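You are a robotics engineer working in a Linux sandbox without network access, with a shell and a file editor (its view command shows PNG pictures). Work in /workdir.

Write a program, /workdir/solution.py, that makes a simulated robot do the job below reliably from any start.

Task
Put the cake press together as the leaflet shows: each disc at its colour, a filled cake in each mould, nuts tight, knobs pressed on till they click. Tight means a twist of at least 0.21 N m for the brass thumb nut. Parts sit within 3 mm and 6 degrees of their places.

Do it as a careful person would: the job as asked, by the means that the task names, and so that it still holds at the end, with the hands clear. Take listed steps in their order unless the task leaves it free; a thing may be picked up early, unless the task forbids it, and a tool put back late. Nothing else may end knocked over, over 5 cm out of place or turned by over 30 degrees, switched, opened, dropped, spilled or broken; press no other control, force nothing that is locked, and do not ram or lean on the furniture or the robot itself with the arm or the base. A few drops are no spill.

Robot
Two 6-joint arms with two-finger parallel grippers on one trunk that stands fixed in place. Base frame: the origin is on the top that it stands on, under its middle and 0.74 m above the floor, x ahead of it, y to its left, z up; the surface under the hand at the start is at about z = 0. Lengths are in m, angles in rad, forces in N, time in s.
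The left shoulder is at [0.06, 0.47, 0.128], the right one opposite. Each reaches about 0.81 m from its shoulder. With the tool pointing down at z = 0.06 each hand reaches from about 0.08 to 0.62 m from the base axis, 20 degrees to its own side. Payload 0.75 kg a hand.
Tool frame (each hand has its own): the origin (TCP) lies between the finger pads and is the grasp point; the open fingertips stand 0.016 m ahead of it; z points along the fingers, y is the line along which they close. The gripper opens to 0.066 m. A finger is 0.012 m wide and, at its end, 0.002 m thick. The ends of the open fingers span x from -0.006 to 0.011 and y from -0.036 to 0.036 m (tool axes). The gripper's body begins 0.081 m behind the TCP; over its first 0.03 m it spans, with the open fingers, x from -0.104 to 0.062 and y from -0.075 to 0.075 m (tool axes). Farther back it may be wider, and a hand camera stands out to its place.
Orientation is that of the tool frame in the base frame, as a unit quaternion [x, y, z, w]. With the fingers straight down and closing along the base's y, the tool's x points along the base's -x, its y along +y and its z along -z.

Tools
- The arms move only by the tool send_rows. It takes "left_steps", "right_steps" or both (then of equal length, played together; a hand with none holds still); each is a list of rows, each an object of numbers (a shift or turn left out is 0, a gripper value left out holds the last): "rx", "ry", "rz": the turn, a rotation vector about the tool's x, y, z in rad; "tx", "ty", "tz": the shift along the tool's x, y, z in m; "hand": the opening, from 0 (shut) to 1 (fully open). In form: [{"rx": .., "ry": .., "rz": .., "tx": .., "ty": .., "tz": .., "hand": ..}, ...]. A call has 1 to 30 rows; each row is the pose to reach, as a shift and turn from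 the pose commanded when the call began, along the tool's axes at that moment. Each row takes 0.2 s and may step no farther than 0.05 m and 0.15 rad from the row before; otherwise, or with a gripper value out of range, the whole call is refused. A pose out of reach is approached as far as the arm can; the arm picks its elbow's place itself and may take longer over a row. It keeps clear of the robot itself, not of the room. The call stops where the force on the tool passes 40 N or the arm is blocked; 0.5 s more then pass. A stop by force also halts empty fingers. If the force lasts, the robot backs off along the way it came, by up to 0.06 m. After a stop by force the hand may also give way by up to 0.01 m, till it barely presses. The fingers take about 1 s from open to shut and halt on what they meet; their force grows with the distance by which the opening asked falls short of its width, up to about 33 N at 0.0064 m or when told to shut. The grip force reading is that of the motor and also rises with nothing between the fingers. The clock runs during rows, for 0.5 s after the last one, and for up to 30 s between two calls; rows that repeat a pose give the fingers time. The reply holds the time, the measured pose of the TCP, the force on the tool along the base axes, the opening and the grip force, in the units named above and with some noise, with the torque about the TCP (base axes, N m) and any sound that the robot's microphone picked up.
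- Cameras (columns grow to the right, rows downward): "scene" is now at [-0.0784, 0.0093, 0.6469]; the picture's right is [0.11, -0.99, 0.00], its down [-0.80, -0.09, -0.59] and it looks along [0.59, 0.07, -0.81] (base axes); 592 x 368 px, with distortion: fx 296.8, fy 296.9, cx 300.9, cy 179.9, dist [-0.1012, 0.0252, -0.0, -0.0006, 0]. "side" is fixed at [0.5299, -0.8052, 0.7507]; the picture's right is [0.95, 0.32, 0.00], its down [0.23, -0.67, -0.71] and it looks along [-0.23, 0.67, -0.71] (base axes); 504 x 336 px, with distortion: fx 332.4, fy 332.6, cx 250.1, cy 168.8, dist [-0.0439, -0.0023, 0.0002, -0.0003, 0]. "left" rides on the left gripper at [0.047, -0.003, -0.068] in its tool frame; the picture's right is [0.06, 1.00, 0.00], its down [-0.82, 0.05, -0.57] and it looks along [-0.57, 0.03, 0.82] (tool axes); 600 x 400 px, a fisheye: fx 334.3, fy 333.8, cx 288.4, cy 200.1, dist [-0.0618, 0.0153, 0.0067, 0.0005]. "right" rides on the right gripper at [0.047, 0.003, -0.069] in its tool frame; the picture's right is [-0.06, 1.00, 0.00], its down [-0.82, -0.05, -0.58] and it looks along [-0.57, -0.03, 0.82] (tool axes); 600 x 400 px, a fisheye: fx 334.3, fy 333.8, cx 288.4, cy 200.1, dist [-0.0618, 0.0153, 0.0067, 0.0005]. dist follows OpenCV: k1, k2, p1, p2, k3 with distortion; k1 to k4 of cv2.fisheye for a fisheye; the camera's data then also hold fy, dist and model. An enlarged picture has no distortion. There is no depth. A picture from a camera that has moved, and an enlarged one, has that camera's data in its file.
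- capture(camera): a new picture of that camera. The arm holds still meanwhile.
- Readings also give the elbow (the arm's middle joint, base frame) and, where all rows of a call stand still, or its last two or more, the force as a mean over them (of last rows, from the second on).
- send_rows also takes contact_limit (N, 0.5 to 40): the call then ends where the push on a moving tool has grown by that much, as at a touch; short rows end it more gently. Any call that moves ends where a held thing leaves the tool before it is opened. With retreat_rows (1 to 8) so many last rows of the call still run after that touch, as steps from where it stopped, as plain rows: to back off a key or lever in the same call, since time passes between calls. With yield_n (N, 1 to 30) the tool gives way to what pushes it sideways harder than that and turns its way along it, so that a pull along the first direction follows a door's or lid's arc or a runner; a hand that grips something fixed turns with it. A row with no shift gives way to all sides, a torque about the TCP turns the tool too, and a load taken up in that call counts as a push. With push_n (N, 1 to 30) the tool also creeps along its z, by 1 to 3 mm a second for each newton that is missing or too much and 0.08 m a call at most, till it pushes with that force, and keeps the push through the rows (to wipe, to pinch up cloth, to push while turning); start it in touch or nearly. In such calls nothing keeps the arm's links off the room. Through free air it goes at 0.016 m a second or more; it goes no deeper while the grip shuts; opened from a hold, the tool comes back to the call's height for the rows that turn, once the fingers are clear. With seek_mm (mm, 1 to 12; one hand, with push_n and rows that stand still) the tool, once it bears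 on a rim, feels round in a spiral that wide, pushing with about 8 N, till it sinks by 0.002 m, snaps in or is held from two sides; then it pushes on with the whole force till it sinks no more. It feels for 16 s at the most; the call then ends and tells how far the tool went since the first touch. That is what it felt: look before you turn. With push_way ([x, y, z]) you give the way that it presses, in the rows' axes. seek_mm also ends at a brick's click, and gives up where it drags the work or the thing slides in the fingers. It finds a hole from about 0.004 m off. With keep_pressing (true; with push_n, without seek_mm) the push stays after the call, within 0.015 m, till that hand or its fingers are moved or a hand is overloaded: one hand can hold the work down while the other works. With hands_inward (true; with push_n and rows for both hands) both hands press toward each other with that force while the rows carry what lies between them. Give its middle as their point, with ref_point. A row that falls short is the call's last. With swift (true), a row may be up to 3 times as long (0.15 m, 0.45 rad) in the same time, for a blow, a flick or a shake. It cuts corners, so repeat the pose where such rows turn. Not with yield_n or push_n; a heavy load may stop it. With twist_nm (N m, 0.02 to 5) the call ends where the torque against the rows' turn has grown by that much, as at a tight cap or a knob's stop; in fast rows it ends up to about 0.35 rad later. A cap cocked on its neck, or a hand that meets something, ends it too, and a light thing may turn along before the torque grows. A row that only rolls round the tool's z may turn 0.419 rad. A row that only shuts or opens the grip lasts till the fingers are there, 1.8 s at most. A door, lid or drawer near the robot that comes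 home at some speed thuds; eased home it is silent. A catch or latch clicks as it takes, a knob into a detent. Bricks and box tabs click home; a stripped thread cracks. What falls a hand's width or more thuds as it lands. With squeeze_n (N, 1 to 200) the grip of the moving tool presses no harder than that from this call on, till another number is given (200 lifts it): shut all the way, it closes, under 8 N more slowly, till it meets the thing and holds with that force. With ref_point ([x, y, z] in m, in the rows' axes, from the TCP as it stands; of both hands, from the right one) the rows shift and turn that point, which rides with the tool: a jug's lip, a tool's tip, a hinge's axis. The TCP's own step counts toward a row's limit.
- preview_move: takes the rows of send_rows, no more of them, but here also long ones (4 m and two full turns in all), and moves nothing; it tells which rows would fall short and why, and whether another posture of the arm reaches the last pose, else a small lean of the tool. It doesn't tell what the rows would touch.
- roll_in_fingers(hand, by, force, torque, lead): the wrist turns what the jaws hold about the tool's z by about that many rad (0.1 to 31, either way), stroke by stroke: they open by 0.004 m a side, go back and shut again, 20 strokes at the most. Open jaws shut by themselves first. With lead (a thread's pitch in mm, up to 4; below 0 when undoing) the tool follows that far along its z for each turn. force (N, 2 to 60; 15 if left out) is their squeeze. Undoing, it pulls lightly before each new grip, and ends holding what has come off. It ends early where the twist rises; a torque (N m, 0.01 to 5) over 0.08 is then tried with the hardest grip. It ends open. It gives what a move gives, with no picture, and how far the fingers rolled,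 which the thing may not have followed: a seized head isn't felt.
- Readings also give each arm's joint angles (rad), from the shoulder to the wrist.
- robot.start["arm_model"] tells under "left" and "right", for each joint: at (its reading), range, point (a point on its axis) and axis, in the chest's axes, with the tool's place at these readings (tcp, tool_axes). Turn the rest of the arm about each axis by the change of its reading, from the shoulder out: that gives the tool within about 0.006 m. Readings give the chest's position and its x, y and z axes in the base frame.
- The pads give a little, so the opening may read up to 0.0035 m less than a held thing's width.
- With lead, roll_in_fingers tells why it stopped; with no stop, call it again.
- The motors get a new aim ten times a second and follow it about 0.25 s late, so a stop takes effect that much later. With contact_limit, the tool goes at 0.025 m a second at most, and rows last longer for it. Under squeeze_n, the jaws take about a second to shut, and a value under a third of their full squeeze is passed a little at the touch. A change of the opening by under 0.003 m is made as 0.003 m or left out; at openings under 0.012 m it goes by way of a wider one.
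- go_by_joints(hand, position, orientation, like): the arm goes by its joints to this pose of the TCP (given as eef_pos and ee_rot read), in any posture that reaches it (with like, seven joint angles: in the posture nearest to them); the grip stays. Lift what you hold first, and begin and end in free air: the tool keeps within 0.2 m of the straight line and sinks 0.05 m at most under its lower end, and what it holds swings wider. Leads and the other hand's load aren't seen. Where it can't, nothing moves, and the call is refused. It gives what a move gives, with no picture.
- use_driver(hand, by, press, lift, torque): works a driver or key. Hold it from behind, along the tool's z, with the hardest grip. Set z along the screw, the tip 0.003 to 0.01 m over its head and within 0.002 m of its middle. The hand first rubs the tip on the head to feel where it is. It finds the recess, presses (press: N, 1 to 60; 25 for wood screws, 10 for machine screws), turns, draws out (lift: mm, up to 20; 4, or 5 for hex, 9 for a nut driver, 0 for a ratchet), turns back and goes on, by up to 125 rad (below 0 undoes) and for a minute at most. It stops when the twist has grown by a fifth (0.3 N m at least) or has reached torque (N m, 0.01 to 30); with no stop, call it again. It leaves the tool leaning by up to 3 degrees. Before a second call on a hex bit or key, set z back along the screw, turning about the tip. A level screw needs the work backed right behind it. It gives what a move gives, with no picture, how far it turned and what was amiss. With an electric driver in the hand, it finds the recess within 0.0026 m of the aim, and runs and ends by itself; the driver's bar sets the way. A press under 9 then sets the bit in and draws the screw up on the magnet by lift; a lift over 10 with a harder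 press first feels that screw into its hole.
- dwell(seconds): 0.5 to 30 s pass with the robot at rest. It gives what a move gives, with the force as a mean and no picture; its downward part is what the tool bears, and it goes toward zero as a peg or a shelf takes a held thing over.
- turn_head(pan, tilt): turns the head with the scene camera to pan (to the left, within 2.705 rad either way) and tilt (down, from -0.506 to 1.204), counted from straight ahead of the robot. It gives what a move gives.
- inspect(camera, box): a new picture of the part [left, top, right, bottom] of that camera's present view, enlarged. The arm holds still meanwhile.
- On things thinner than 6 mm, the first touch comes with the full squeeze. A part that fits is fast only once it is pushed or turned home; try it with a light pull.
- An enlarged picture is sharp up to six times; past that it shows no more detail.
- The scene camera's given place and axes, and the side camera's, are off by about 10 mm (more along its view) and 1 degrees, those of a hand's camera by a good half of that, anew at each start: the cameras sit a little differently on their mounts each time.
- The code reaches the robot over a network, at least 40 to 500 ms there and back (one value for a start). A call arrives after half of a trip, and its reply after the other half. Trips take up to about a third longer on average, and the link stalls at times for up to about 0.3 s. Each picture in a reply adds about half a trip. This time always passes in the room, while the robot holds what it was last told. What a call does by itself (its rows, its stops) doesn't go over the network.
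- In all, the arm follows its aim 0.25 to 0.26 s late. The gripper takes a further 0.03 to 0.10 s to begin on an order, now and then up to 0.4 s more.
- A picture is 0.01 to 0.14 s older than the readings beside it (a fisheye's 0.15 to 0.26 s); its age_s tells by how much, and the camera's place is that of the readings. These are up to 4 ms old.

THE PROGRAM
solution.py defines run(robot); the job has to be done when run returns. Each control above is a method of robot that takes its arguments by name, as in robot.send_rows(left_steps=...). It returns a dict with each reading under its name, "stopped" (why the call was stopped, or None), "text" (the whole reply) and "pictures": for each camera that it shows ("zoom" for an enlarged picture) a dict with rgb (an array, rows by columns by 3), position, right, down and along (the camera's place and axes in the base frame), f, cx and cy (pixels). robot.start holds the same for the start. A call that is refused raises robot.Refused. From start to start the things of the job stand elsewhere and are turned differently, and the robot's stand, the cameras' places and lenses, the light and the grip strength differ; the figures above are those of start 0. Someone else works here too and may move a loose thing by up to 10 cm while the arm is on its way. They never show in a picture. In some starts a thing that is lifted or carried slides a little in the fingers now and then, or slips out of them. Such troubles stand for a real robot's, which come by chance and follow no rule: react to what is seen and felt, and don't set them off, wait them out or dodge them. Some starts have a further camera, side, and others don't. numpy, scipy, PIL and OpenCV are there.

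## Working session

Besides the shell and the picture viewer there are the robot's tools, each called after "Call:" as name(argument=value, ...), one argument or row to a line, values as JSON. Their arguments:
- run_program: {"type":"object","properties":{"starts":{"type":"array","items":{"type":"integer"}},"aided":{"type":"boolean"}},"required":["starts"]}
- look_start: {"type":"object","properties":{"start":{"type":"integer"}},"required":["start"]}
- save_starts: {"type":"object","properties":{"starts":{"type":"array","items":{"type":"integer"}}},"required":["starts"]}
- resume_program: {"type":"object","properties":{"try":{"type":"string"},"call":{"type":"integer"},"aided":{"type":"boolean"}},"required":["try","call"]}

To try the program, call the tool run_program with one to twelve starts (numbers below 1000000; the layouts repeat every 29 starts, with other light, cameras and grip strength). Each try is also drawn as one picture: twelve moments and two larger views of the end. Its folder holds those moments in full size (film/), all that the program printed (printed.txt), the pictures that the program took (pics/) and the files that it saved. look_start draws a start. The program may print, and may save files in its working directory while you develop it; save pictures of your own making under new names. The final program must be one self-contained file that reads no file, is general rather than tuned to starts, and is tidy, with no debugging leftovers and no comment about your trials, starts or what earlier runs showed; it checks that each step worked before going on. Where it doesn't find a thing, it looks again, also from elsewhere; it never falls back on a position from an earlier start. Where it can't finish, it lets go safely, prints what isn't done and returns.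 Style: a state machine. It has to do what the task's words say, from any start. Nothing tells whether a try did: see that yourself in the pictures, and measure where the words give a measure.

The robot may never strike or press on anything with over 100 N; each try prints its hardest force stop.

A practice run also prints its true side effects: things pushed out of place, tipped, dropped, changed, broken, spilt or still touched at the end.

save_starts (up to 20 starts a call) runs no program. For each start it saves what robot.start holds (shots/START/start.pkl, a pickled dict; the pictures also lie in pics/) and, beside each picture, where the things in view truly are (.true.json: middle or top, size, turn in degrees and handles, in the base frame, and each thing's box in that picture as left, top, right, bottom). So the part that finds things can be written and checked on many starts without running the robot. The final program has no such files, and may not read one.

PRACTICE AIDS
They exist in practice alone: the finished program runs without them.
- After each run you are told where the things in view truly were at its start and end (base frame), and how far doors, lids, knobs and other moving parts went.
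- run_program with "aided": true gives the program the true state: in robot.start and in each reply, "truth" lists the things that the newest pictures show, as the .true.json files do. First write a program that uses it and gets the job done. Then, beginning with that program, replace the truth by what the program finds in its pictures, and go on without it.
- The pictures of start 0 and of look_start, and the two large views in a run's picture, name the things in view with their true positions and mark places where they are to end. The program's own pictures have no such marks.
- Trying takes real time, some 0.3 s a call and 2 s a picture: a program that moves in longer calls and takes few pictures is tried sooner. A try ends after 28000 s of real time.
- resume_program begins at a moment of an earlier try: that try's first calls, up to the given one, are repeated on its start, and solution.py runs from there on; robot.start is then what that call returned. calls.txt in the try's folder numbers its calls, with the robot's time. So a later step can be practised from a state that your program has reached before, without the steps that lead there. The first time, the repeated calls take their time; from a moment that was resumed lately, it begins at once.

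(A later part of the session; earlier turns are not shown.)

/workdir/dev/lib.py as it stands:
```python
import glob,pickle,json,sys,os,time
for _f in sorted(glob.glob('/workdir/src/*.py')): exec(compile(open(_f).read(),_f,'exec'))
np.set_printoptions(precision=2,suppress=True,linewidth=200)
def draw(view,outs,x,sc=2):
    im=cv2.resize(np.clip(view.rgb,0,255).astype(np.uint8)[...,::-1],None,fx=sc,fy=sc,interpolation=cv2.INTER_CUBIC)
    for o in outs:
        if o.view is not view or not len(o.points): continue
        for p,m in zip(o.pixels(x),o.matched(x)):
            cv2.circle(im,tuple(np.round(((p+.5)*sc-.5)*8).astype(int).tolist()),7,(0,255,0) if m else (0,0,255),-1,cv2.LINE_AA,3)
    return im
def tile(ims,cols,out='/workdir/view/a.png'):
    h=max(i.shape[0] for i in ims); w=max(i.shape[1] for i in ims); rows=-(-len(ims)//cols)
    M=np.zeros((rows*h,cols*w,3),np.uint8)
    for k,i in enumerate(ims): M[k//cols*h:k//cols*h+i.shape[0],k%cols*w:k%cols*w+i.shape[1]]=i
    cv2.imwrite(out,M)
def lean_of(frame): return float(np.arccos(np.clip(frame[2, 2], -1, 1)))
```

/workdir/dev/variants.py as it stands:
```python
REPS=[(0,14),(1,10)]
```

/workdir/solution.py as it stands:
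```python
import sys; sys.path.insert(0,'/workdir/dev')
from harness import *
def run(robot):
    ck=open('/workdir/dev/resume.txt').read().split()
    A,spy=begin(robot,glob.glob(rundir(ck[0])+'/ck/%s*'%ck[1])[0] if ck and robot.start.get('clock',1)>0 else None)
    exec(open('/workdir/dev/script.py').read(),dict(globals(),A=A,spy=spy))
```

```bash
cd /workdir; cat src/60_plan.py
```

```text
# ---------------------------------------------------------------------------
# Planning grasps and ways
# ---------------------------------------------------------------------------

DOWNWARD = np.diag([-1.0, 1.0, -1.0])
PAD = np.array([0.002, 0.0, 0.012])   # the middle of what the fingers grip with, in the tool's frame
TIP = 0.0158
TIP_MIDDLE = np.array([0.0033, 0.0, TIP])
AMPLE = 0.016                         # more clearance than this is no better
HOVER = 0.025
EASY_REACH = 0.56                     # farther out the arm no longer keeps its height well
DETOUR = 4.0                          # what setting a part down on the way costs
LEANS = np.arange(-30, 41, 10) * DEG   # of the tool against a part's axis
ALL_LEANS = np.arange(-170, 181, 10) * DEG
BRACE_PAD = np.array([0.002, 0.0, 0.005])
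BRACE_LEAN = 83 * DEG
BRACE_HEIGHT = 0.127                  # of the pads, with the fingers just over the bar


def balls_in(xs, ys, zs, radius):
    """Balls (x, y, z, radius) that fill a box given in millimetres."""
    axes = [np.linspace(low + 0.7 * radius, high - 0.7 * radius, max(2, round((high - low) / radius / 1.5)))
            for low, high in (xs, ys, zs)]
    return np.array([(*centre, radius) for centre in itertools.product(*axes)]) * MM


def finger_balls():
    """Balls on the skin of one finger, with y counted from the inner face of its tip."""
    heights = (-60, -48, -37, -15, 15)
    sides = ((-29, -27, -20.6, -12.8, -1.7), (27, 27, 18.7, 14.4, 8.3), (6, 6, 6, 4, 1), (28, 28, 26, 16, 1.5))
    balls = []
    for z in (15, 10, 4, -3, -10, -18, -27, -37, -48, -60):
        back, front, inner, outer = (np.interp(z, heights, side) for side in sides)
        for x in np.linspace(back, front, int((front - back) / 9) + 2):
            balls += [(x, y, z, 0.8) for y in np.linspace(inner, outer, int((outer - inner) / 12) + 2)]
    return np.array(balls) * MM


FINGER_BALLS = finger_balls()
RAIL = ((-32, 31), (-75, 75), (-102, -70))
BRACKET = ((-102, -30), (-24, 24), (-140, -84))
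BRACKET_END = ((-120, -90), (-24, 24), (-140, -98))
LENS = ((28, 62), (-15, 15), (-100, -65))
HAND_BALLS = np.vstack([balls_in(*RAIL, 12), balls_in(*BRACKET, 14), balls_in(*BRACKET_END, 14), balls_in(*LENS, 9),
                        np.array([(0, 0, z, 42) for z in (-130, -165, -200)]) * MM])
ARM_FOOT = Shape().cylinder(112, -128, -42)   # what the robot keeps its hand out of, from the shoulder
GRIPPER = (Shape().box(*RAIL).box(*BRACKET).box(*BRACKET_END).box(*LENS).cylinder(42, -240, -100)
           .box((-29, 27), (-45, 45), (-70, -37)).box((-21, 19), (-43, 43), (-37, -15))
           .box((-13, 15), (-33, 33), (-15, 0)).box((-7, 12), (-25, 25), (0, 16)))


def part_balls(part):
    """Balls that fill a part, in the frame that its pose is given in."""
    balls = [balls_in(*(box.T / MM), 6) for box in part.shape.boxes]
    for _, _, radius, low, high, _ in part.shape.cylinders:
        for z in np.linspace(low, high, int((high - low) / 0.012) + 2):
            rim = Shape(12).circle(radius / MM, z / MM).points
            balls.append(np.c_[rim, np.zeros(len(rim))])
    balls = np.vstack(balls)
    return np.c_[apply(part.frame, balls[:, :3]), balls[:, 3]]


def gripper_balls(opening):
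    finger = FINGER_BALLS + (0, opening / 2, 0, 0)
    return np.vstack([finger, finger * (1, -1, 1, 1), HAND_BALLS])


def clearances(arm, postures, balls, obstacles, floor=0):
    """How far balls that ride on the tool, and the forearm, stay from the obstacles."""
    frames = arm.base @ joint_frames(postures)
    tools, elbows, wrists = frames[:, 6], frames[:, None, 2, :3, 3], frames[:, None, 4, :3, 3]
    forearms = wrists + np.linspace(0.1, 1, 8)[:, None] * (elbows - wrists)
    centres = np.hstack([balls[:, :3] @ tools[:, :3, :3].transpose(0, 2, 1) + tools[:, None, :3, 3], forearms])
    radii = np.r_[balls[:, 3], np.full(8, 0.042)]
    heights = centres[..., 2] - radii - floor
    gaps = np.where((radii > 0.005) | (heights < MM), heights, 2 * AMPLE)
    middles = centres.mean(0)
    sweeps = length(centres - middles).max(0) + radii
    for thing in obstacles:
        near = thing.distance(middles) < sweeps + 2 * AMPLE
        if near.any():
            gaps[:, near] = np.minimum(gaps[:, near], thing.distance(centres[:, near]) - radii[near])
    return np.minimum(gaps.min(1), 2 * AMPLE)


def wrists_at(arm, tools):
    """Where the wrist is, from the shoulder, for poses of the tool."""
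    return ((inverse(arm.base) @ tools) @ (0, 0, -HAND, 1))[..., :3]


def within_reach(arm, tools):
    """Which poses of the tool the arm can take."""
    wrists = wrists_at(arm, tools)
    joints, (low, high) = arm.joints_for(tools), arm.limits
    return (length(wrists) < REACH) & (length(wrists[..., :2]) > 0.1) & ((low < joints) & (joints < high)).all(-1)


def grip_on(kind, lean):
    """The tool's pose in the frame of a part that it holds at that lean."""
    pad, height = PAD * (kind is not NUT, 0, 1), kind.hold + TIP - PAD[2]
    if abs(lean) > np.pi / 2:
        height = min(height, kind.height - 0.008)
    across = upright(0, 0, height, np.pi / 2 * (kind is BAR))
    return across @ pose(rotation([0, -lean, 0]) @ DOWNWARD) @ pose(place=-pad)


def lean_cost(lean):
    return abs(lean) * (1 + 2 * abs(lean))


@dataclass
class Stance:
    """A pose of the tool at a part, and the poses that lead away from it into free air."""

    arm: Arm
    way: np.ndarray
    opening: float
    cost: float

    @property
    def tool(self):
        return self.way[0]

    @property
    def gate(self):
        return self.way[-1]


def upward(tool, rise):
    return [shifted(tool, z * UP) for z in (0, 0.012, 0.006 + rise / 2, rise)]


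def best_stance(arm, ways, openings, obstacles):
    """Of the ways to a part, the one with the most room and the least strain on the arm, or None."""
    ways = np.array(ways)
    ways = ways[within_reach(arm, ways).all(1) & (ways[:, 0, 2, 2] < 0)]
    if not len(ways):
        return None
    postures = arm.joints_for(ways)
    stretch = np.maximum(length(wrists_at(arm, ways)).mean(1) - EASY_REACH, 0) / 0.015
    slant = np.arccos(np.minimum(-ways[:, 0, 2, 2], 1))
    strain = 0.25 * np.abs(postures[:, 0, 5]) + 0.5 * np.abs(postures[:, 0, 3]) + stretch ** 2 + 2.5 * lean_cost(slant)
    best = None
    for narrowing, opening in enumerate(np.minimum(openings, FULL_OPENING)):
        if best is None or best.cost > 2 * narrowing:
            joints, balls = postures.reshape(-1, 6), gripper_balls(opening)
            room = np.minimum(clearances(arm, joints - arm.geometry.zeros, balls, [Thing(ARM_FOOT, arm.base)], -1),
                              clearances(arm, joints, balls, obstacles)).reshape(len(ways), -1)
            costs = strain + 2 * narrowing + 12 * np.maximum(1 - room[:, 1:].min(1) / AMPLE, 0) ** 2
            costs[room.min(1) < 0.001] = np.inf
            if costs.min() < (best.cost if best else np.inf):
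                best = Stance(arm, ways[costs.argmin()], opening, costs.min())
    return best


def headings(kind):
    """The turns about a part's axis that leave it looking the same."""
    return [upright(0, 0, 0, angle * DEG) for angle in range(0, 360, 180 if kind is BAR else 10)]


def pick_stance(arm, part, lean, obstacles):
    kind = part.kind
    rise = max(kind.height - kind.hold, part.fallen * kind.width / 2) + HOVER
    ways = [upward(part.frame @ heading @ grip_on(kind, lean), rise) for heading in headings(kind)]
    return best_stance(arm, ways, kind.width + np.array([0.014, 0.007]), obstacles)


def place_stance(arm, kind, goal, final, grip, obstacles):
    goal = shifted(goal, final * kind.fall * UP)
    rise = kind.entry + 0.012 - goal[2, 3] if final else HOVER
    ways = [upward(goal @ heading @ grip, rise) for heading in headings(kind)]
    return best_stance(arm, ways, kind.width + np.array([0.012, 0.007]), obstacles)


def easiest_pick(arms, part, obstacles):
    """The best stance of either arm at a part, or None."""
    stances = [(pick_stance(arm, part, lean, obstacles), lean) for lean, arm in itertools.product(LEANS, arms)]
    return min(stances, key=lambda pair: pair[0].cost + 10 * lean_cost(pair[1]) if pair[0] else np.inf)[0]


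def brace_stance(arm, bench, index):
    """How the arm holds a plunger's rod from the front, with its fingertips just over the bar."""
    turn = rotation([0, -BRACE_LEAN, 0]) @ DOWNWARD
    way = [pose(turn, shift - turn @ BRACE_PAD) for shift in ((0, 0, 0), (-0.012, 0, 0.012), (-0.03, 0, 0.02))]
    ways = [bench.plate.frame @ upright(0, STATIONS[index] * MM, BRACE_HEIGHT, heading) @ way
            for heading in span(25 * DEG, 5 * DEG)]
    return best_stance(arm, ways, [0.03], bench.all_but(bench.seated[PLUNGER, index], bench.seated[BAR, 0]))


@dataclass
class Transfer:
    """One trip of a part in one hand: to its seat (final), or to a free spot for a new grip."""

    part: Thing
    lean: float
    pick: Stance
    goal: np.ndarray
    final: bool
    cost: float
    brace: Stance = None


def with_brace(things, brace):
    return things + [Thing(GRIPPER, brace.tool)] if brace else things


def perched(part, seat):
    """Whether a nut or a knob rests on its stud or rod already."""
    return part.kind.perch > 0 and not part.fallen and length(part.place - seat[:3, 3]) < part.kind.perch + 0.005


def free_spots(bench, part, arms, reach, wanted, count):
    """Places on the table with the wanted room round them, and about within that reach of the arms."""
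    spots = np.array(list(itertools.product(np.arange(0.04, 0.6, 0.01), span(0.52, 0.01), [0.005])))
    room = np.min([thing.distance(spots) for thing in bench.all_but(part)], 0)
    stretch = np.max([length(spots[:, :2] - arm.shoulder[:2, 3]) for arm in arms], 0)
    costs = np.where(room > 0.042, np.maximum(stretch, reach) - 2 * np.minimum(room, wanted), np.inf)
    chosen = []
    while len(chosen) < count and costs.min() < np.inf:
        chosen.append(spots[costs.argmin()] * (1, 1, 0))
        costs[length(spots - chosen[-1]) < 0.7 * wanted] = np.inf
    return chosen


def stopovers(arms, bench, part):
    """Poses in which the part can be set down for a new grip: for the other arm, or to turn it up step by step."""
    frames = [upright(*spot) for spot in free_spots(bench, part, arms, 0.54, 0.075, 6)]
    for arm in arms if part.fallen else ():
        for spot in free_spots(bench, part, [arm], 0.33, 0.13, 2):
            frames += part.kind.resting_poses(spot, 60)
    return [frame for frame in frames if all(
        thing.distance(part_balls(replace(part, frame=frame))[:, :3]).min() > 0.008 for thing in bench.all_but(part))]


def plan_transfer(arms, bench, parts, index, failures):
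    """The first trip of the cheapest way for one of the parts to its seat, or None.

    failures counts how often each grip, as a lean and an arm, has gone wrong.
    """
    kind = parts[0].kind
    seat = bench.seat_of(kind, index)
    parts = [part for part in parts if length(part.place[:2] - seat[:2, 3]) < 0.03] or parts
    braces = {arm: brace_stance(other, bench, index) for arm, other in (arms, arms[::-1]) if kind is KNOB}

    @cache
    def seating(lean, arm):
        if lean not in LEANS or (kind is NUT and lean) or (kind is KNOB and not braces[arm]):
            return None
        stance = place_stance(arm, kind, seat, True, grip_on(kind, lean), with_brace(bench.things, braces.get(arm)))
        return stance and replace(stance, cost=stance.cost + 7 * (kind is not CAKE) * lean_cost(lean))

    def first_trip(part, stops):
        frames = [part.frame, *stops, seat]
        grips = list(itertools.product(ALL_LEANS if part.fallen else LEANS, arms))
        stances = [[pick_stance(arm, replace(part, frame=frame), lean, bench.all_but(part)) for lean, arm in grips]
                   for frame in frames[:-1]] + [[seating(*grip) for grip in grips]]
        if perched(part, seat):
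            stances[0] = stances[-1]
        costs = np.array([[stance.cost + failures[grip] if stance else np.inf for stance, grip in zip(row, grips)]
                          for row in stances])
        trips = costs[:, None] + costs + DETOUR
        (cost, *_), (stop, *_) = dijkstra(trips.min(-1), indices=len(stops) + 1, return_predecessors=True)
        if cost == np.inf:
            return None
        choice = trips[0, stop].argmin()
        (lean, arm), final = grips[choice], frames[stop] is seat
        return Transfer(part, lean, stances[0][choice], frames[stop], final, cost - DETOUR,
                        braces.get(arm) if final else None)

    def cheapest(transfers):
        return min(filter(None, transfers), key=lambda transfer: transfer.cost, default=None)

    best = cheapest(first_trip(part, []) for part in parts)
    if kind in (CAKE, BAR) or (best and best.cost < DETOUR + 0.5):
        return best
    return cheapest(first_trip(part, stopovers(arms, bench, part)) for part in parts)


def climb(arm, tool, height):
    """Joint angles that raise the tool to a height, drawing it in where the reach runs out."""
    postures = []
    for z in np.linspace(0, max(height - tool[2, 3], 0), 12):
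        local = inverse(arm.base) @ shifted(tool, z * UP)
        wrist = apply(local, -HAND * UP)
        excess = length(wrist[:2]) - np.sqrt(max(REACH ** 2 - wrist[2] ** 2, 0.01))
        postures.append(joints_at(shifted(local, -max(excess, 0) * unit(wrist * (1, 1, 0)))))
    return np.array(postures)


def plan_way(arm, goal, obstacles):
    """Joint angles that take the tool up, across and down to the goal, no higher than needed."""
    start = arm.tool
    balls = gripper_balls(arm.opening)
    if arm.held:
        balls = np.vstack([balls, part_balls(arm.held)])
    ways = []
    for height in np.arange(max(start[2, 3], goal[2, 3]), 0.4, 0.015):
        up, down = climb(arm, start, height), climb(arm, goal, height)[::-1]
        across = np.linspace(up[-1], down[0], int(np.abs(down[0] - up[-1]).max() / 0.02) + 2)
        room = clearances(arm, across, balls, obstacles)
        ends = clearances(arm, np.vstack([up, down]), balls, obstacles)
        ways.append((min(room.min(), ends.min() + AMPLE), np.vstack([up, across, down])))
        if room.min() > 1.2 * AMPLE:
            break
    room, way = max(ways, key=lambda way: way[0])
    if room < 0.006:
        raise Setback(f"no clear way for the {arm.hand} arm")
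    return way
```

```bash
cd /workdir; sed -n 1,300p src/70_machine.py
```

```text
# ---------------------------------------------------------------------------
# The state machine
# ---------------------------------------------------------------------------

State = Enum("State", "CLEAR_VIEW SURVEY CALIBRATE SEARCH CHOOSE APPROACH GRASP BRACE_ROD CARRY ALIGN LOWER RELEASE "
                      "VERIFY SINK_CAKE VIEW_CAKE VERIFY_CAKE LEVEL_CAKE CENTRE_CAKE SCREW TIGHTEN PRESS CENTRE_KNOB "
                      "ACCEPT INSPECT RECOVER GIVE_UP DONE")

HEAD_TILT = 1.09
# Where a hand looks at the plate from to learn its geometry: x, y to its own side, z, pitch, roll.
LOOKOUTS = ((0.28, 0.36, 0.26, 0.0, 0.0), (0.43, 0.30, 0.21, 0.0, 0.25), (0.45, 0.14, 0.20, 0.2, 0.0),
            (0.30, 0.17, 0.27, 0.3, -0.25), (0.14, 0.24, 0.20, 0.0, 0.2), (0.16, 0.06, 0.23, 0.2, -0.2),
            (0.20, -0.03, 0.19, 0.0, 0.0))
JOBS = [(kind, index) for kind in KINDS for index in range(len(kind.places))]
PATIENCE = 8            # setbacks with one part before giving up
NUDGES = 5              # tries to centre a part that has play
CENTRED = 0.0018
PITCH = 0.00125
WRIST_FRICTION = 0.06   # N m of the torque reading that do not reach the nut
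TIGHT = 0.21
AIMED_TORQUE = 0.27


def park_pose(arm):
    return pose(DOWNWARD, (0.28, 0.5 * arm.side, 0.288))


class Assembly:
    """Each state is the method of its name, and returns the next state."""

    def __init__(self, robot):
        self.robot = robot
        self.bench = Bench(robot)
        self.arms = [Arm(robot, hand) for hand in SHOULDERS]
        self.arm = None        # the arm at work; the other one is parked, or braces a rod
        self.job = None        # the kind of part and the index of the place that is being filled
        self.transfer = None
        self.stance = None
        self.grasped = None    # the held part as it sat when the fingers closed
        self.brace = None
        self.tight = False
        self.setbacks = Counter()   # for each job
        self.failures = Counter()   # for each grip, in the present job
        self.nudges = 0
        self.state = State.CLEAR_VIEW

    def step(self):
        try:
            self.state = getattr(self, self.state.name.lower())()
        except (Setback, self.robot.Refused) as trouble:
            print(f"Setback in {self.state.name}: {trouble}")
            self.setbacks[self.job] += 1
            if self.transfer:
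                self.failures[self.transfer.lean, self.transfer.pick.arm] += 1
            self.state = State.RECOVER if self.setbacks[self.job] < PATIENCE + 3 else State.GIVE_UP

    # -- Helpers -------------------------------------------------------------

    @property
    def fastened(self):
        return self.arm.clicked if self.job[0] is KNOB else self.tight

    def travel(self, arm, goal):
        hands = [Thing(GRIPPER, other.tool) for other in self.arms if other is not arm]
        arm.relax()
        arm.follow(plan_way(arm, goal, self.bench.things + hands))

    def use(self, arm):
        """Parks the arm at work, unless it is this one."""
        if self.arm not in (arm, None):
            self.travel(self.arm, park_pose(self.arm))
        self.arm = arm

    def lookouts(self):
        """Takes the arm at work round the plate, and yields a picture from each side."""
        arm = self.arm
        for x, y, z, pitch, roll in LOOKOUTS:
            place = np.array([x, y * arm.side, z])
            way = self.bench.plate.place - place
            turn = Rotation.from_euler("ZYX", (np.arctan2(way[1], way[0]), pitch, roll * arm.side))
            self.travel(arm, pose(turn.as_matrix() @ DOWNWARD, place))
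            yield arm.look()

    def find_part(self):
        """Measures the part that is to be taken and moves the stance with it. Tells whether it rests as thought."""
        part, long = self.transfer.part, self.transfer.part.kind is BAR
        view, others = self.arm.look(), self.bench.all_but(part)
        trials = twists(x=span(0.008, 0.001), y=span(0.008, 0.001), rz=span(8 * DEG * part.on_side, 4 * DEG))
        if long:
            trials = twists(x=span(0.008, 0.001), y=span(0.12, 0.002), rz=span(3 * DEG, DEG))
        seen = measure(part, view, (0.01, 0.01 + 0.1 * long, 0.0005, 0, 0, 0.1 * (long or part.on_side)), others,
                       rotation(yaw_of(part.frame) * UP), trials=trials, tries=3)
        if seen.match < SURE and part.kind.rests:
            turned = best_rest(part, view, others)
            if turned.match > max(seen.match + 0.08, 0.5) and turned.frame[:3, 2] @ part.frame[:3, 2] < 0.98:
                part.frame = turned.frame
                return False
        if seen.match < 0.4 or length(seen.place - part.place) > 0.015:
            self.bench.loose.remove(part)
            raise Setback(f"the {part.kind.name} is not where it was")
        self.stance = replace(self.stance, way=seen.frame @ inverse(part.frame) @ self.stance.way)
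        part.frame = seen.frame
        return True

    def find_held(self, view):
        """Measures how the part sits in the fingers."""
        arm, kind, tool = self.arm, self.arm.held.kind, self.arm.tool
        if not arm.grips(kind.width):
            raise Setback(f"the {kind.name} has slipped out of the fingers")
        part = part_in_fingers(self.grasped.moved(tool), view, tool)
        if part.match > 0.4:
            arm.held = part.moved(inverse(tool))
        elif self.transfer.final:
            raise Setback(f"the {kind.name} is not in the fingers as it was")

    def tool_over(self, seat, height):
        """The tool's pose that holds the part at a height over its seat, turned as it is to rest there."""
        yaw = yaw_of(inverse(seat) @ self.arm.tool @ self.arm.held.frame)
        if self.arm.held.kind is BAR:
            yaw = np.pi * round(yaw / np.pi)
        return shifted(seat, height * UP) @ upright(0, 0, 0, yaw) @ inverse(self.arm.held.frame)

    def receiver(self):
        """The seated part that the held one has to go onto, if there is one."""
        kind, index = self.job
        below = {MOULD: DISC, CAKE: MOULD, PLUNGER: MOULD}.get(kind)
        return self.bench.seated.get((below, index)) if self.transfer.final else None

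    def find_receiver(self, view):
        receiver = self.receiver()
        if receiver:
            others = self.bench.fixtures + ([self.arm.held.moved(self.arm.tool)] if self.arm.held else [])
            seen = measure(receiver, view, (0.001, 0.001, 0, 0, 0, 0), others,
                           trials=twists(x=span(0.002, 0.0005), y=span(0.002, 0.0005)))
            if seen.match > 0.6 and length(seen.place[:2] - self.transfer.goal[:2, 3]) < 0.003:
                receiver.frame = seen.frame

    def aim_point(self):
        """Where the held part has to go."""
        goal, receiver = self.transfer.goal.copy(), self.receiver()
        if receiver:
            goal[:2, 3] = receiver.place[:2]
        if self.brace:
            clamp = self.brace.arm.tool
            goal[:3, 3] = apply(clamp, apply(inverse(clamp), goal[:3, 3]) * (1, 0, 1))
        return goal

    def fingertips_at(self, place):
        """The tool's pose, turned as in the present stance, that has the fingertips at a place."""
        return pose(self.stance.tool[:3, :3], place) @ pose(place=-TIP_MIDDLE)

    def hand_over(self):
        """Notes that the held part now rests where it is."""
        part = self.transfer.part = replace(self.arm.held.moved(self.arm.tool), shape=self.arm.held.kind.shape)
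        self.bench.loose.append(part)
        self.arm.held = None

    def regrip_nut(self, forward=0.0):
        """Lets go of the nut, rolls the wrist back and centres on it. Returns its height over its seat."""
        arm, nut, seat = self.arm, self.transfer.part, self.transfer.goal
        arm.open(NUT.width + 0.01)
        arm.roll(arm.limits[0, 5] + 0.03 - arm.joints[5], 0.4)
        nut.frame = upright(*seat[:2, 3], nut.place[2])
        seen = measure(nut, arm.look(), (0.001, 0.001, 0.01, 0, 0, 0), trials=twists(z=span(0.005, 0.0005)))
        if seen.match < 0.35:
            raise Setback("the nut does not sit straight on its stud")
        nut.frame = seen.frame
        arm.settle(upright(*nut.place, yaw_of(arm.tool) + np.pi) @ upright(forward, 0) @ grip_on(NUT, 0), 0.8 * MM, 3)
        return nut.place[2] - seat[2, 3]

    def withdraw_brace(self):
        if self.brace:
            arm = self.brace.arm
            arm.open(self.brace.opening)
            self.travel(self.arm, park_pose(self.arm))
            arm.relax()
            if length(difference(arm.tool, self.brace.tool)[:3]) < 0.03:
                arm.follow(arm.joints_for(self.brace.way[1:]))
            self.travel(arm, park_pose(arm))
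            self.brace = None

    def find_placed(self):
        """The part that has just been set down, as the best of up to three pictures shows it."""
        arm, part, goal, final = self.arm, self.transfer.part, self.transfer.goal, self.transfer.final
        kind = part.kind
        perch = kind.perch * (final and not self.fastened)
        tilt = 0.02 * (kind in (PLUNGER, BAR))
        spread = (0.003, 0.003, 0.002 * final, tilt, tilt, 0.02 * (kind is BAR or part.on_side))
        trials = twists(x=span(0.005, 0.001), y=span(0.005, 0.001), z=span(perch / 2, 0.001))
        part.frame = pose(goal[:3, :3], (*part.place[:2], goal[2, 3] + perch / 2))
        sights = []
        while len(sights) < 3:
            if sights:
                arm.follow(climb(arm, arm.tool, arm.tool[2, 3] + 0.02))
            sights.append(measure(part, arm.look(), spread, self.bench.things, trials=trials, tries=3))
            if sights[-1].match > 0.55 and sights[-1].place[2] < goal[2, 3] + perch + 0.002:
                return sights[-1]
        return max(sights, key=lambda seen: seen.match)

    # -- States --------------------------------------------------------------

    def clear_view(self):
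        for arm in self.arms:
            arm.read(self.robot.go_by_joints(hand=arm.hand, position=park_pose(arm)[:3, 3].tolist(),
                                             orientation=[0, 1, 0, 0]))
        self.robot.turn_head(pan=0.0, tilt=HEAD_TILT)
        return State.SURVEY

    def survey(self):
        bench = self.bench
        first = bench.plate is None
        self.use(None)
        plan = bench.overview()
        bench.loose = [part for part in bench.loose if bench.on_plate(part) or bench.confirms(plan, part)]
        if first:
            bench.read_marks(plan)
            bench.find_leaflet(plan)
        bench.take_stock(plan)
        if first:
            bench.find_tray()
        return State.CALIBRATE

    def calibrate(self):
        for arm in self.arms[::-1]:
            if len(arm.geometry.sightings) >= 5:
                continue
            self.use(arm)
            pictures = []
            for opening in (0.02, FULL_OPENING):
                arm.open(opening)
                pictures.append((arm.capture(), arm.opening))
            arm.geometry.learn_mount(pictures)
            for view in self.lookouts():
                limit = (9 if len(arm.geometry.sightings) < 1 else 3) * DEG
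                trials = twists(rx=span(limit, 0.5 * DEG), ry=span(limit, 0.5 * DEG),
                                rz=span(limit / 2, 1.5 * DEG), z=span(limit / 12, 0.012))
                landmarks = [self.bench.plate, *self.bench.loose]
                motion, match, covariance = register(landmarks, view, view.camera, [0.02] * 3 + [0.1] * 3,
                                                     self.bench.things, trials, 3, 3)
                if match > 0.5:
                    arm.geometry.learn(arm.readings, inverse(motion) @ view.camera, covariance)
            if len(arm.geometry.sightings) < 5:
                raise Setback(f"the {arm.hand} hand's camera did not make out the table")
        return State.SEARCH

    def search(self):
        """Looks with the hands for whatever the head has not found."""
        for arm in self.arms:
            if not self.bench.complete:
                self.use(arm)
                for view in itertools.chain([arm.look()], self.lookouts()):
                    self.bench.take_stock(from_above([view]))
                    if self.bench.complete:
                        break
        return State.CHOOSE

    def choose(self):
        bench = self.bench
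        jobs = [job for job in JOBS if job not in bench.seated]
        if not jobs:
            return State.INSPECT
        kind, index = self.job = jobs[0]
        if self.setbacks[self.job] >= PATIENCE:
            return State.GIVE_UP
        parts = [part for part in bench.loose if part.kind is kind]
        if kind is DISC:
            parts = [part for part in parts
                     if np.argmin([hue_gap(part.colour, mark) for mark in bench.marks]) == index]
        if kind is CAKE and self.transfer and self.transfer.part in parts and bench.on_plate(self.transfer.part):
            return State.VIEW_CAKE
        self.transfer = parts and plan_transfer(self.arms, bench, parts, index, self.failures)
        if not self.transfer:
            raise Setback(f"no {kind.name} can be taken")
        return State.APPROACH

    def approach(self):
        self.stance = self.transfer.pick
        self.use(self.stance.arm)
        self.arm.open(self.stance.opening)
        self.travel(self.arm, self.stance.gate)
        if self.transfer.final and perched(self.transfer.part, self.transfer.goal):
            return State.VERIFY
        if self.find_part():
            self.arm.settle(shifted(self.stance.gate, (0.005 - HOVER) * UP), 1.2 * MM)
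            if self.find_part():
                return State.GRASP
        self.setbacks[self.job] += 1
        return State.CHOOSE

    def grasp(self):
        arm, part = self.arm, self.transfer.part
        arm.settle(self.stance.tool, 0.8 * MM)
        arm.shut(part.kind.squeeze)
        if not arm.grips(part.kind.width):
            raise Setback(f"the fingers missed the {part.kind.name}")
        self.bench.loose.remove(part)
        if part.kind is CAKE:
            part = replace(part, shape=HELD_CAKE, frame=upright(*part.place, yaw_of(arm.tool)))
```

```bash
cd /workdir; sed -n 301,560p src/70_machine.py; cat dev/harness.py
```

```text
        arm.held = self.grasped = part.moved(inverse(arm.tool))
        arm.held.frame[1, 3] = 0
        arm.move_straight(shifted(arm.tool, 0.015 * UP))
        return State.BRACE_ROD if self.transfer.brace else State.CARRY

    def brace_rod(self):
        """The other hand clamps the rod and rests on the bar, so that the push on the knob stays off the cake."""
        self.travel(self.arm, park_pose(self.arm))
        stance = self.brace = self.transfer.brace
        arm = stance.arm
        arm.open(stance.opening)
        self.travel(arm, stance.gate)
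        arm.move_straight(stance.way[1])
        arm.settle(stance.tool, 0.6 * MM)
        arm.sink_till_touch(0.008)
        arm.shut(200)
        if not arm.grips(PLUNGER.width):
            raise Setback("the fingers missed the plunger's rod")
        return State.CARRY if self.arm.held else State.APPROACH

    def carry(self):
        arm, transfer = self.arm, self.transfer
        self.find_held(arm.look())
        stance = place_stance(arm, arm.held.kind, transfer.goal, transfer.final, inverse(arm.held.frame),
                              with_brace(self.bench.things, transfer.brace))
        if stance is None:
            raise Setback(f"the {arm.held.kind.name} cannot be set down as it is held")
        self.stance = stance
        self.travel(arm, stance.gate)
        return State.ALIGN

    def align(self):
        arm, kind, final = self.arm, self.arm.held.kind, self.transfer.final
        for _ in range(1 + final):
            view = arm.look()
            self.find_held(view)
            self.find_receiver(view)
            arm.settle(self.tool_over(self.aim_point(), (kind.entry - kind.seat) * final + 0.003),
                       (0.5 if final else 2) * MM)
        return State.SINK_CAKE if kind is CAKE and final else State.LOWER

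    def lower(self):
        arm, kind, final = self.arm, self.arm.held.kind, self.transfer.final
        goal = self.tool_over(self.aim_point(), kind.perch * final - 0.001)
        arm.move_straight(goal)
        if arm.tool[2, 3] - goal[2, 3] > 0.003:
            arm.settle(goal, 1.5 * MM, 3)
        if arm.tool[2, 3] - goal[2, 3] > 0.004:
            raise Setback(f"the {kind.name} does not go down into its place")
        self.hand_over()
        return State.SCREW if kind is NUT and final else State.RELEASE

    def release(self):
        arm, part = self.arm, self.transfer.part
        arm.open(self.stance.opening)
        arm.follow(climb(arm, arm.tool, part.place[2] + part.kind.height + TIP + 0.015))
        if self.brace and self.fastened:
            self.brace.arm.open(self.brace.opening)
        return State.VERIFY

    def verify(self):
        part, seen = self.transfer.part, self.find_placed()
        kind, error = part.kind, seen.place - self.transfer.goal[:3, 3]
        if seen.match > 0.35:
            part.frame = seen.frame
        if self.fastened:
            self.nudges += 1
            askew = kind is KNOB and seen.match > 0.5 and length(error[:2]) > CENTRED
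            return State.CENTRE_KNOB if askew and self.nudges <= NUDGES else State.ACCEPT
        if seen.match <= 0.35:
            self.bench.loose.remove(part)
            raise Setback(f"the {kind.name} is not where it was put")
        if not self.transfer.final:
            return State.CHOOSE
        if length(error[:2]) > 0.005 or error[2] > kind.perch + 0.004:
            raise Setback(f"the {kind.name} does not sit in its place")
        if kind is KNOB:
            return State.PRESS if self.brace else State.BRACE_ROD
        return State.SCREW if kind is NUT else State.ACCEPT

    def sink_cake(self):
        """Lets go of the cake as low as the fingers fit into the mould, so that it has no room to turn over."""
        arm, goal = self.arm, self.tool_over(self.aim_point(), 0)
        fingertips = apply(goal, FINGER_BALLS[:, :3])[:, 2].min()
        arm.settle(shifted(goal, (CAKE.entry - 0.006 - fingertips) * UP), 0.8 * MM, 3)
        self.hand_over()
        arm.open(arm.opening + 0.002)
        arm.shut(CAKE.squeeze)
        arm.follow(climb(arm, arm.tool, arm.tool[2, 3] + 0.025))
        return State.VIEW_CAKE

    def view_cake(self):
        """Brings the hand that can look into the mould most steeply over it."""
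        mould = self.receiver()
        stance = easiest_pick(self.arms, mould, self.bench.all_but(mould, self.transfer.part))
        if stance is None:
            raise Setback("no hand gets over the mould")
        self.stance = stance
        self.use(stance.arm)
        self.arm.open(stance.opening)
        self.travel(self.arm, shifted(stance.gate, 0.025 * UP))
        return State.VERIFY_CAKE

    def verify_cake(self):
        cake, mould, view = self.transfer.part, self.receiver(), self.arm.look()
        before = mould.frame
        self.find_receiver(view)
        self.stance = replace(self.stance, way=mould.frame @ inverse(before) @ self.stance.way)
        seen = cake_in(mould, view)
        cake.frame = seen.frame
        error = length(seen.place - self.transfer.goal[:3, 3])
        if seen.match > 0.6 and error < CENTRED:
            return State.ACCEPT
        self.nudges += 1
        if self.nudges <= NUDGES:
            return State.LEVEL_CAKE if seen.match <= 0.6 and self.nudges % 2 else State.CENTRE_CAKE
        if seen.match > 0.5 and error < 0.003:
            return State.ACCEPT
        self.nudges = 0
        raise Setback("the cake does not lie right in its mould")

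    def level_cake(self):
        """A cake that hangs askew in its mould looks off centre: the fingertips press that side down."""
        arm, cake, seat = self.arm, self.transfer.part, self.transfer.goal[:3, 3]
        top = self.fingertips_at(seat + 0.012 * unit(cake.place - seat) + (CAKE.height + 0.002) * UP)
        arm.open(0)
        for height in (0.035, 0, 0.035):
            arm.move_straight(shifted(top, height * UP))
        return State.VIEW_CAKE

    def centre_cake(self):
        """Takes the mould, which has some play on its disc, and pushes the cake to the middle with it."""
        arm, stance, mould, seat = self.arm, self.stance, self.receiver(), self.transfer.goal[:3, 3]
        way = unit(seat - self.transfer.part.place)
        arm.settle(stance.tool, 0.8 * MM)
        arm.shut(200)
        arm.move_straight(shifted(stance.tool, 0.003 * UP))
        arm.push(arm.tool, (0.5 + self.nudges) * way)
        shift = (seat + 0.0006 * way - mould.place) * (1, 1, 0)
        mould.frame = shifted(mould.frame, shift)
        arm.settle(shifted(stance.tool, shift), 0.8 * MM, 3)
        arm.open(stance.opening)
        arm.move_straight(stance.gate)
        return State.VIEW_CAKE

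    def screw(self):
        """Runs the nut down stroke by stroke till it meets the bar."""
        arm = self.arm
        height = NUT.perch if arm.grips(NUT.width) else self.regrip_nut()
        for _ in range(16):
            near = height < PITCH + 0.0006
            arm.shut(200 if near else 12)
            angle = min(arm.limits[1, 5] - 0.03 - arm.joints[5], 4.4 if near else 6)
            reply = arm.roll(angle, 0.15 if near else 0.4, 0.8 * PITCH * angle / (2 * np.pi), twist_nm=0.07)
            if near and reply["stopped"]:
                return State.TIGHTEN
            height = self.regrip_nut()
        raise Setback("the nut does not run down")

    def tighten(self):
        """Twists on in small steps till the wrist reads enough torque, or the fingers slip round."""
        arm = self.arm
        self.regrip_nut(PAD[0])
        arm.shut(200)
        joints, torques, reached = arm.joints, [0.0, 0.0], 0.0
        while reached < AIMED_TORQUE and len(torques) < 50:
            joints[5] += 0.018
            torques.append(arm.send([arm.aim(joints, 0)] * 2)[arm.hand + "_moment"][2] - WRIST_FRICTION)
            reached = max(reached, np.mean(torques[-3:]))
        if reached < TIGHT + 0.02:
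            raise Setback("the nut is not tight yet")
        self.tight = True
        return State.RELEASE

    def press(self):
        """Bears down on the knob with the fingertips, harder and harder, till it is heard to snap on."""
        arm, knob = self.arm, self.transfer.part
        top = self.fingertips_at(knob.place + KNOB.height * UP)
        arm.open(0.013)
        arm.settle(shifted(top, 0.008 * UP), 0.6 * MM)
        arm.move_straight(shifted(top, 0.001 * UP))
        start = aim = arm.tool
        for force in range(5, 34, 2):
            if self.fastened or arm.tool[2, 3] < start[2, 3] - 0.007:
                break
            arm.push(aim, -force * UP)
            aim = shifted(aim, difference(start, arm.tool)[:3] * (1, 1, 0))
        arm.move_straight(shifted(top, 0.015 * UP))
        if not self.fastened:
            raise Setback("the knob did not click")
        return State.RELEASE

    def centre_knob(self):
        """Lifts the plunger a little by its knob and lets it down upright."""
        arm, knob, tool = self.arm, self.transfer.part, self.stance.tool
        arm.settle(shifted(tool, (knob.place - self.transfer.goal[:3, 3]) * (1, 1, 0)), 0.6 * MM)
        arm.shut(200)
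        arm.settle(shifted(tool, 0.003 * UP), 0.5 * MM)
        return State.RELEASE

    def accept(self):
        self.withdraw_brace()
        self.bench.loose.remove(self.transfer.part)
        self.bench.seated[self.job] = self.transfer.part
        self.failures, self.nudges, self.tight = Counter(), 0, False
        for arm in self.arms:
            arm.clicked = False
        return State.CHOOSE

    def inspect(self):
        """A last look at the whole press, with the hands clear."""
        self.use(None)
        plan = self.bench.overview()
        for (kind, index), part in self.bench.seated.items():
            if kind in (BAR, NUT, KNOB) and not self.bench.confirms(plan, part):
                print(f"Not confirmed by the last look: {kind.name} {index + 1}")
        return State.DONE

    def recover(self):
        """Tries again with a part that is still held, puts it back, or clears the hands for a new look."""
        arm, count = self.arm, self.setbacks[self.job]
        if arm is None:
            return State.SURVEY
        arm.relax()
        if arm.held and arm.grips(arm.held.kind.width) and not self.fastened:
            self.withdraw_brace()
            if count % 2 == 0 or count >= PATIENCE:
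                self.transfer = replace(self.transfer, goal=self.transfer.part.frame, final=False, brace=None)
            return State.BRACE_ROD if self.transfer.brace else State.CARRY
        if arm.held and self.fastened:
            self.hand_over()
        arm.held = None
        if self.stance:
            arm.open(self.stance.opening)
        self.withdraw_brace()
        return State.ACCEPT if self.job and self.fastened else State.SURVEY

    def give_up(self):
        """Sets down what is held, clears the hands and tells what is not done."""
        for arm in self.arms:
            with suppress(Setback, self.robot.Refused):
                if arm.held:
                    arm.sink_till_touch()
                    arm.open(self.stance.opening)
                    arm.held = None
        for clear in (self.withdraw_brace, partial(self.use, None)):
            with suppress(Setback, self.robot.Refused):
                clear()
        print("Not done:", ", ".join(f"{kind.name} {index + 1}" for kind, index in JOBS
                                     if (kind, index) not in self.bench.seated))
        return State.DONE


def run(robot):
    assembly = Assembly(robot)
    while assembly.state is not State.DONE:
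        assembly.step()
"""Development wrapper: log.txt, overlays (ov/), checkpoints (ck/NCALL_STATE.pkl)."""
import sys; sys.path.insert(0,'/workdir/dev')
import lib,io,traceback
from lib import *
CONST={k:v for k,v in vars(lib).items() if isinstance(v,(Kind,Shape))}
CONST.update({k.name+'.shape':k.shape for k in KINDS})
class P(pickle.Pickler):
    def persistent_id(s,o):
        if isinstance(o,Spy): return 'robot'
        if isinstance(o,lib.State): return 'State.'+o.name
        for k,v in CONST.items():
            if v is o: return k
class U(pickle.Unpickler):
    robot=None
    def persistent_load(s,k): return s.robot if k=='robot' else lib.State[k[6:]] if k.startswith('State.') else CONST[k]
def save(o,f): P(open(f,'wb')).dump(o)
def load(f,robot=None): u=U(open(f,'rb')); u.robot=robot; return u.load()
LOGF=None
def log(*a):
    print(*a,file=LOGF or sys.stdout,flush=True)
def f1(v): return '['+' '.join('%.1f'%x for x in np.ravel(v))+']'
KNOWN=('stops so far','clock','left_','right_','chest','head pan','left joints','right joints')
class Spy:
    def __init__(s,robot,n=0): s.r=robot; s.n=n; s.start=robot.start; s.Refused=robot.Refused; s.clock=0; s.truth=None; s.replies=[]
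    def __getattr__(s,name):
        def call(**kw):
            r=getattr(s.r,name)(**kw); s.n+=name!='preview_move'; s.clock=r.get('clock',s.clock); s.last=r
            if r.get('truth') and r.get('pictures'): s.truth=r['truth']
            s.replies.append((s.n,name,kw,{k:v for k,v in r.items() if k!='pictures'}))
            if name not in('capture','inspect'):
                x=[l for l in r['text'].split('\n') if l.strip() and not l.startswith(KNOWN)]
                if x: log('    #%d %s:'%(s.n,name),' / '.join(x)[:600])
            return r
        return call
_reg=lib.register; NOV=[0]
def register(things,view,pivot,spread,others=(),trials=None,blur=2.0,tries=1):
    r=_reg(things,view,pivot,spread,others,trials,blur,tries)
    if view.size[0]<1000 and LOGF and not QUIET[0]:
        NOV[0]+=1; t=things[0]; name=t.kind.name if t.kind else 'plate' if len(things)==1 else 'all'
        log('    ov%d %s %s m=%.2f'%(NOV[0],sys._getframe(2 if sys._getframe(1).f_code.co_name=='measure' else 1).f_code.co_name,name,r[1]),f1(difference(inverse(pivot)@r[0]@pivot,np.eye(4))*1000))
        cv2.imwrite('ov/%d.jpg'%NOV[0],overlay(things,view,r[0],others))
        v=object.__new__(View); v.__dict__.update(view.__dict__,_directions={},rgb=view.rgb.astype(np.float16))
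        save((things,v,pivot,spread,others,trials,blur,tries),'ov/%d.pkl'%NOV[0])
    return r
QUIET=[False]
def loadov(f):
    a=list(load(f)); a[1].rgb=a[1].rgb.astype(np.float32); return a
def overlay(things,view,motion,others,sc=1):
    mv=[t.moved(motion) for t in things]; oth=[o for o in others if o not in things]
    e=np.vstack([visible_edges(t,view,mv+oth) for t in mv])
    return draw(view,[Outline(view,e[:,:3],e[:,3:],lambda x:inverse(view.camera))],0,sc)
lib.register=register
def begin(robot,ck=None):
    global LOGF
    LOGF=open('log.txt','w'); os.makedirs('ov',exist_ok=True); os.makedirs('ck',exist_ok=True)
    if ck:
        spy=Spy(robot,int(os.path.basename(ck).split('_')[0])); A,spy.start=load(ck,spy)
        upgrade(A)
        for k,v in dict(failures=Counter(),nudges=0,tight=False).items(): A.__dict__.setdefault(k,v)
        if A.transfer: A.transfer.__dict__.setdefault('lean',0.0)
    else: spy=Spy(robot); A=Assembly(spy)
    return A,spy
def go(A,spy,until=lambda A:False):
    try:
        while A.state is not State.DONE and not until(A):
            st=A.state; slim={'pictures':{'scene':spy.start['pictures']['scene']}}
            save((A,slim),'ck/%04d_%s.pkl'%(spy.n,st.name)); t=time.process_time(); n=spy.n
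            so=sys.stdout; sys.stdout=buf=io.StringIO()
            try: A.step()
            finally: sys.stdout=so
            if buf.getvalue(): print(buf.getvalue(),end=''); log('!!',buf.getvalue().strip())
            x=''
            if st is State.CHOOSE and A.state is State.APPROACH:
                T=A.transfer; x='%s %d %s %s from %s lean %.0f cost %.1f'%(A.job[0].name,A.job[1],T.pick.arm.hand,'final' if T.final else 'to '+f1(T.goal[:2,3]*1000),f1(T.part.place*1000),180-lean_of(T.pick.tool)/DEG,T.cost)
            elif A.arm and A.arm.held: x='w=%.1f part-goal %s'%(A.arm.opening*1000,f1(((A.arm.tool@A.arm.held.frame)[:3,3]-A.transfer.goal[:3,3])*1000))
            elif st in(State.VERIFY,State.VERIFY_CAKE): x='part-goal %s tilt %.1f'%(f1((A.transfer.part.place-A.transfer.goal[:3,3])*1000),lean_of(A.transfer.part.frame)/DEG)+' '+truth_near(spy,A.job[0].name,A.transfer.goal[:3,3]+A.job[0].height/2*UP)
            log('%s%s #%d t=%.0f cpu=%.1f'%('' if st is State.CHOOSE else '  ',st.name,n,spy.clock,time.process_time()-t),x)
        save((A,{'pictures':{'scene':spy.start['pictures']['scene']}}),'ck/%04d_END.pkl'%spy.n)
    except Exception: log(traceback.format_exc()); print(traceback.format_exc()[-600:])
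    pickle.dump(spy.replies,open('replies.pkl','wb'))
def rundir(n): return sorted(glob.glob('/workdir/runs/%s*'%n.rstrip('/')))[0]
def picture(run,n):
    f=[f for f in glob.glob(rundir(run)+'/pics/%03d_*.json'%n) if 'true' not in f][0]
    d=json.load(open(f)); d['rgb']=cv2.imread(f[:-4]+'png')[...,::-1]; return d
def replies(run): return {n:(name,kw,r) for n,name,kw,r in pickle.load(open(rundir(run)+'/replies.pkl','rb'))}
class Replay:
    """Feeds the zoom pictures of a run, from call n on."""
    def __init__(s,run,n=0):
        s.run=run; s.ns=sorted(int(os.path.basename(f).split('_')[0]) for f in glob.glob(rundir(run)+'/pics/*zoom*.png')); s.ns=[k for k in s.ns if k>n]
        s.start={'pictures':{'scene':dict(json.load(open('/workdir/start0/pics/000_scene.json')),rgb=np.zeros((368,592,3)))}}
    def inspect(s,**kw): return {'pictures':{'zoom':picture(s.run,s.ns.pop(0))}}
def showplan(plan,things,out='/workdir/view/a.png',sc=1):
    im=overlay(things,plan,np.eye(4),[]); cv2.imwrite(out,cv2.resize(im,None,fx=sc,fy=sc,interpolation=cv2.INTER_AREA))
def truth_near(spy,name,near):
    T=spy.truth['things'] if isinstance(spy.truth,dict) else spy.truth or []
    c=sorted([t for t in T if name in t['name']],key=lambda t:length(np.array(t['centre'])-near))
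    return 'TRUE %s tilt %s'%(f1((np.array(c[0]['centre'])-near)*1000),c[0]['tilt']) if c else ''
def upgrade(A):
    for a in A.arms: a.__dict__.setdefault('clicked',False)
    if not any(t.shape is MAST for t in A.bench.furniture): A.bench.furniture.append(Thing(MAST,MAST_POSE))
    return A
def ckpt(run,pat): return upgrade(load(sorted(glob.glob('/workdir/runs/%s/ck/*%s*'%(run,pat)))[0])[0])
def at_job(run,job):
    for f in sorted(glob.glob('/workdir/runs/%s/ck/*CHOOSE*'%run)):
        A=load(f)[0]
        if len(A.bench.seated)==JOBS.index(job): return upgrade(A)
def pic_of_call(run,call):
    R=replies(run); ns=sorted({int(os.path.basename(f).split('_')[0]) for f in glob.glob(rundir(run)+'/pics/*.png')}-{0})
    calls=[n for n in sorted(R) if R[n][0] in('capture','inspect')]; assert len(ns)==len(calls),(len(ns),len(calls))
    return picture(run,ns[calls.index(call)])
```

```bash
cd /workdir/dev; cp script.py cake9_script_backup.py; echo "go(A,spy)" > script.py; python build.py; wc -l ../solution.py; df -h /workdir | tail -1; du -sh /workdir/runs
```

```text
2165 lines
2165 ../solution.py
/dev/vda        252G   20G   62G  25% /
18G	/workdir/runs
```

Call:
run_program(
  starts=[101],
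)

```text
start 101: the program ran to its end; ended at 1287 s after 710 calls; force stops 0; side effects: press cake broken; picture: runs/050_start101/film.png
truly, at the start (base frame, m): red pattern disc middle [0.41, 0.218, 0.007], turned -55.0 degrees; tall ring mould middle [0.317, 0.428, 0.025], turned 170.0 degrees; filled cake middle [0.267, -0.314, 0.017], turned -100.0 degrees; plunger middle [0.057, -0.253, 0.057], turned -93.0 degrees; yellow pattern disc middle [0.539, 0.314, 0.007], turned -112.0 degrees; tall ring mould middle [0.395, 0.542, 0.025], turned -169.0 degrees; filled cake middle [0.341, -0.328, 0.017], turned -30.0 degrees; plunger middle [0.369, -0.207, 0.057], turned -86.0 degrees; green pattern disc middle [0.295, 0.296, 0.007], turned 110.0 degrees; tall ring mould middle [0.516, 0.398, 0.025], turned 89.0 degrees; filled cake middle [0.415, -0.342, 0.017], turned 40.0 degrees; plunger middle [0.429, -0.083, 0.057], turned 114.0 degrees; guide bar middle [0.208, 0.065, 0.006], turned -90.0 degrees; black knob middle [0.148, 0.199, 0.014], turned -115.0 degrees; black knob middle [0.09, 0.337, 0.014], turned -64.0 degrees; black knob middle [0.213, 0.387, 0.014], turned 172.0 degrees
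truly, at the end (base frame, m): red pattern disc middle [0.3, 0.146, 0.023], turned -65.0 degrees; tall ring mould middle [0.3, 0.146, 0.041], turned 119.0 degrees; filled cake middle [0.299, 0.066, 0.043], turned -51.0 degrees; plunger middle [0.3, -0.016, 0.113], turned -123.0 degrees; yellow pattern disc middle [0.301, 0.065, 0.023], turned -81.0 degrees; tall ring mould middle [0.301, -0.017, 0.041], turned 117.0 degrees; filled cake middle [0.3, -0.017, 0.043], turned -19.0 degrees; plunger middle [0.3, 0.146, 0.107], turned -16.0 degrees; green pattern disc middle [0.301, -0.018, 0.023], turned 59.0 degrees; tall ring mould middle [0.301, 0.065, 0.041], turned 39.0 degrees; filled cake middle [0.297, 0.147, 0.04], turned -94.0 degrees; plunger middle [0.301, 0.065, 0.113], turned 165.0 degrees; guide bar middle [0.299, 0.065, 0.108], turned -90.0 degrees; black knob middle [0.148, 0.199, 0.014], turned -115.0 degrees; black knob middle [0.09, 0.337, 0.014], turned -64.0 degrees; black knob middle [0.213, 0.387, 0.014], turned 172.0 degrees
Setback in SCREW: the nut does not sit straight on its stud
Setback in VERIFY: the nut does not sit in its place
Setback in VERIFY: the nut does not sit in its place
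Setback in VERIFY: the nut does not sit in its place
Setback in VERIFY: the nut does not sit in its place
Setback in VERIFY: the nut does not sit in its place
Setback in VERIFY: the nut does not sit in its place
Setback in VERIFY: the nut does not sit in its place
Not done: nut 1, nut 2, knob 1, knob 2, knob 3
```

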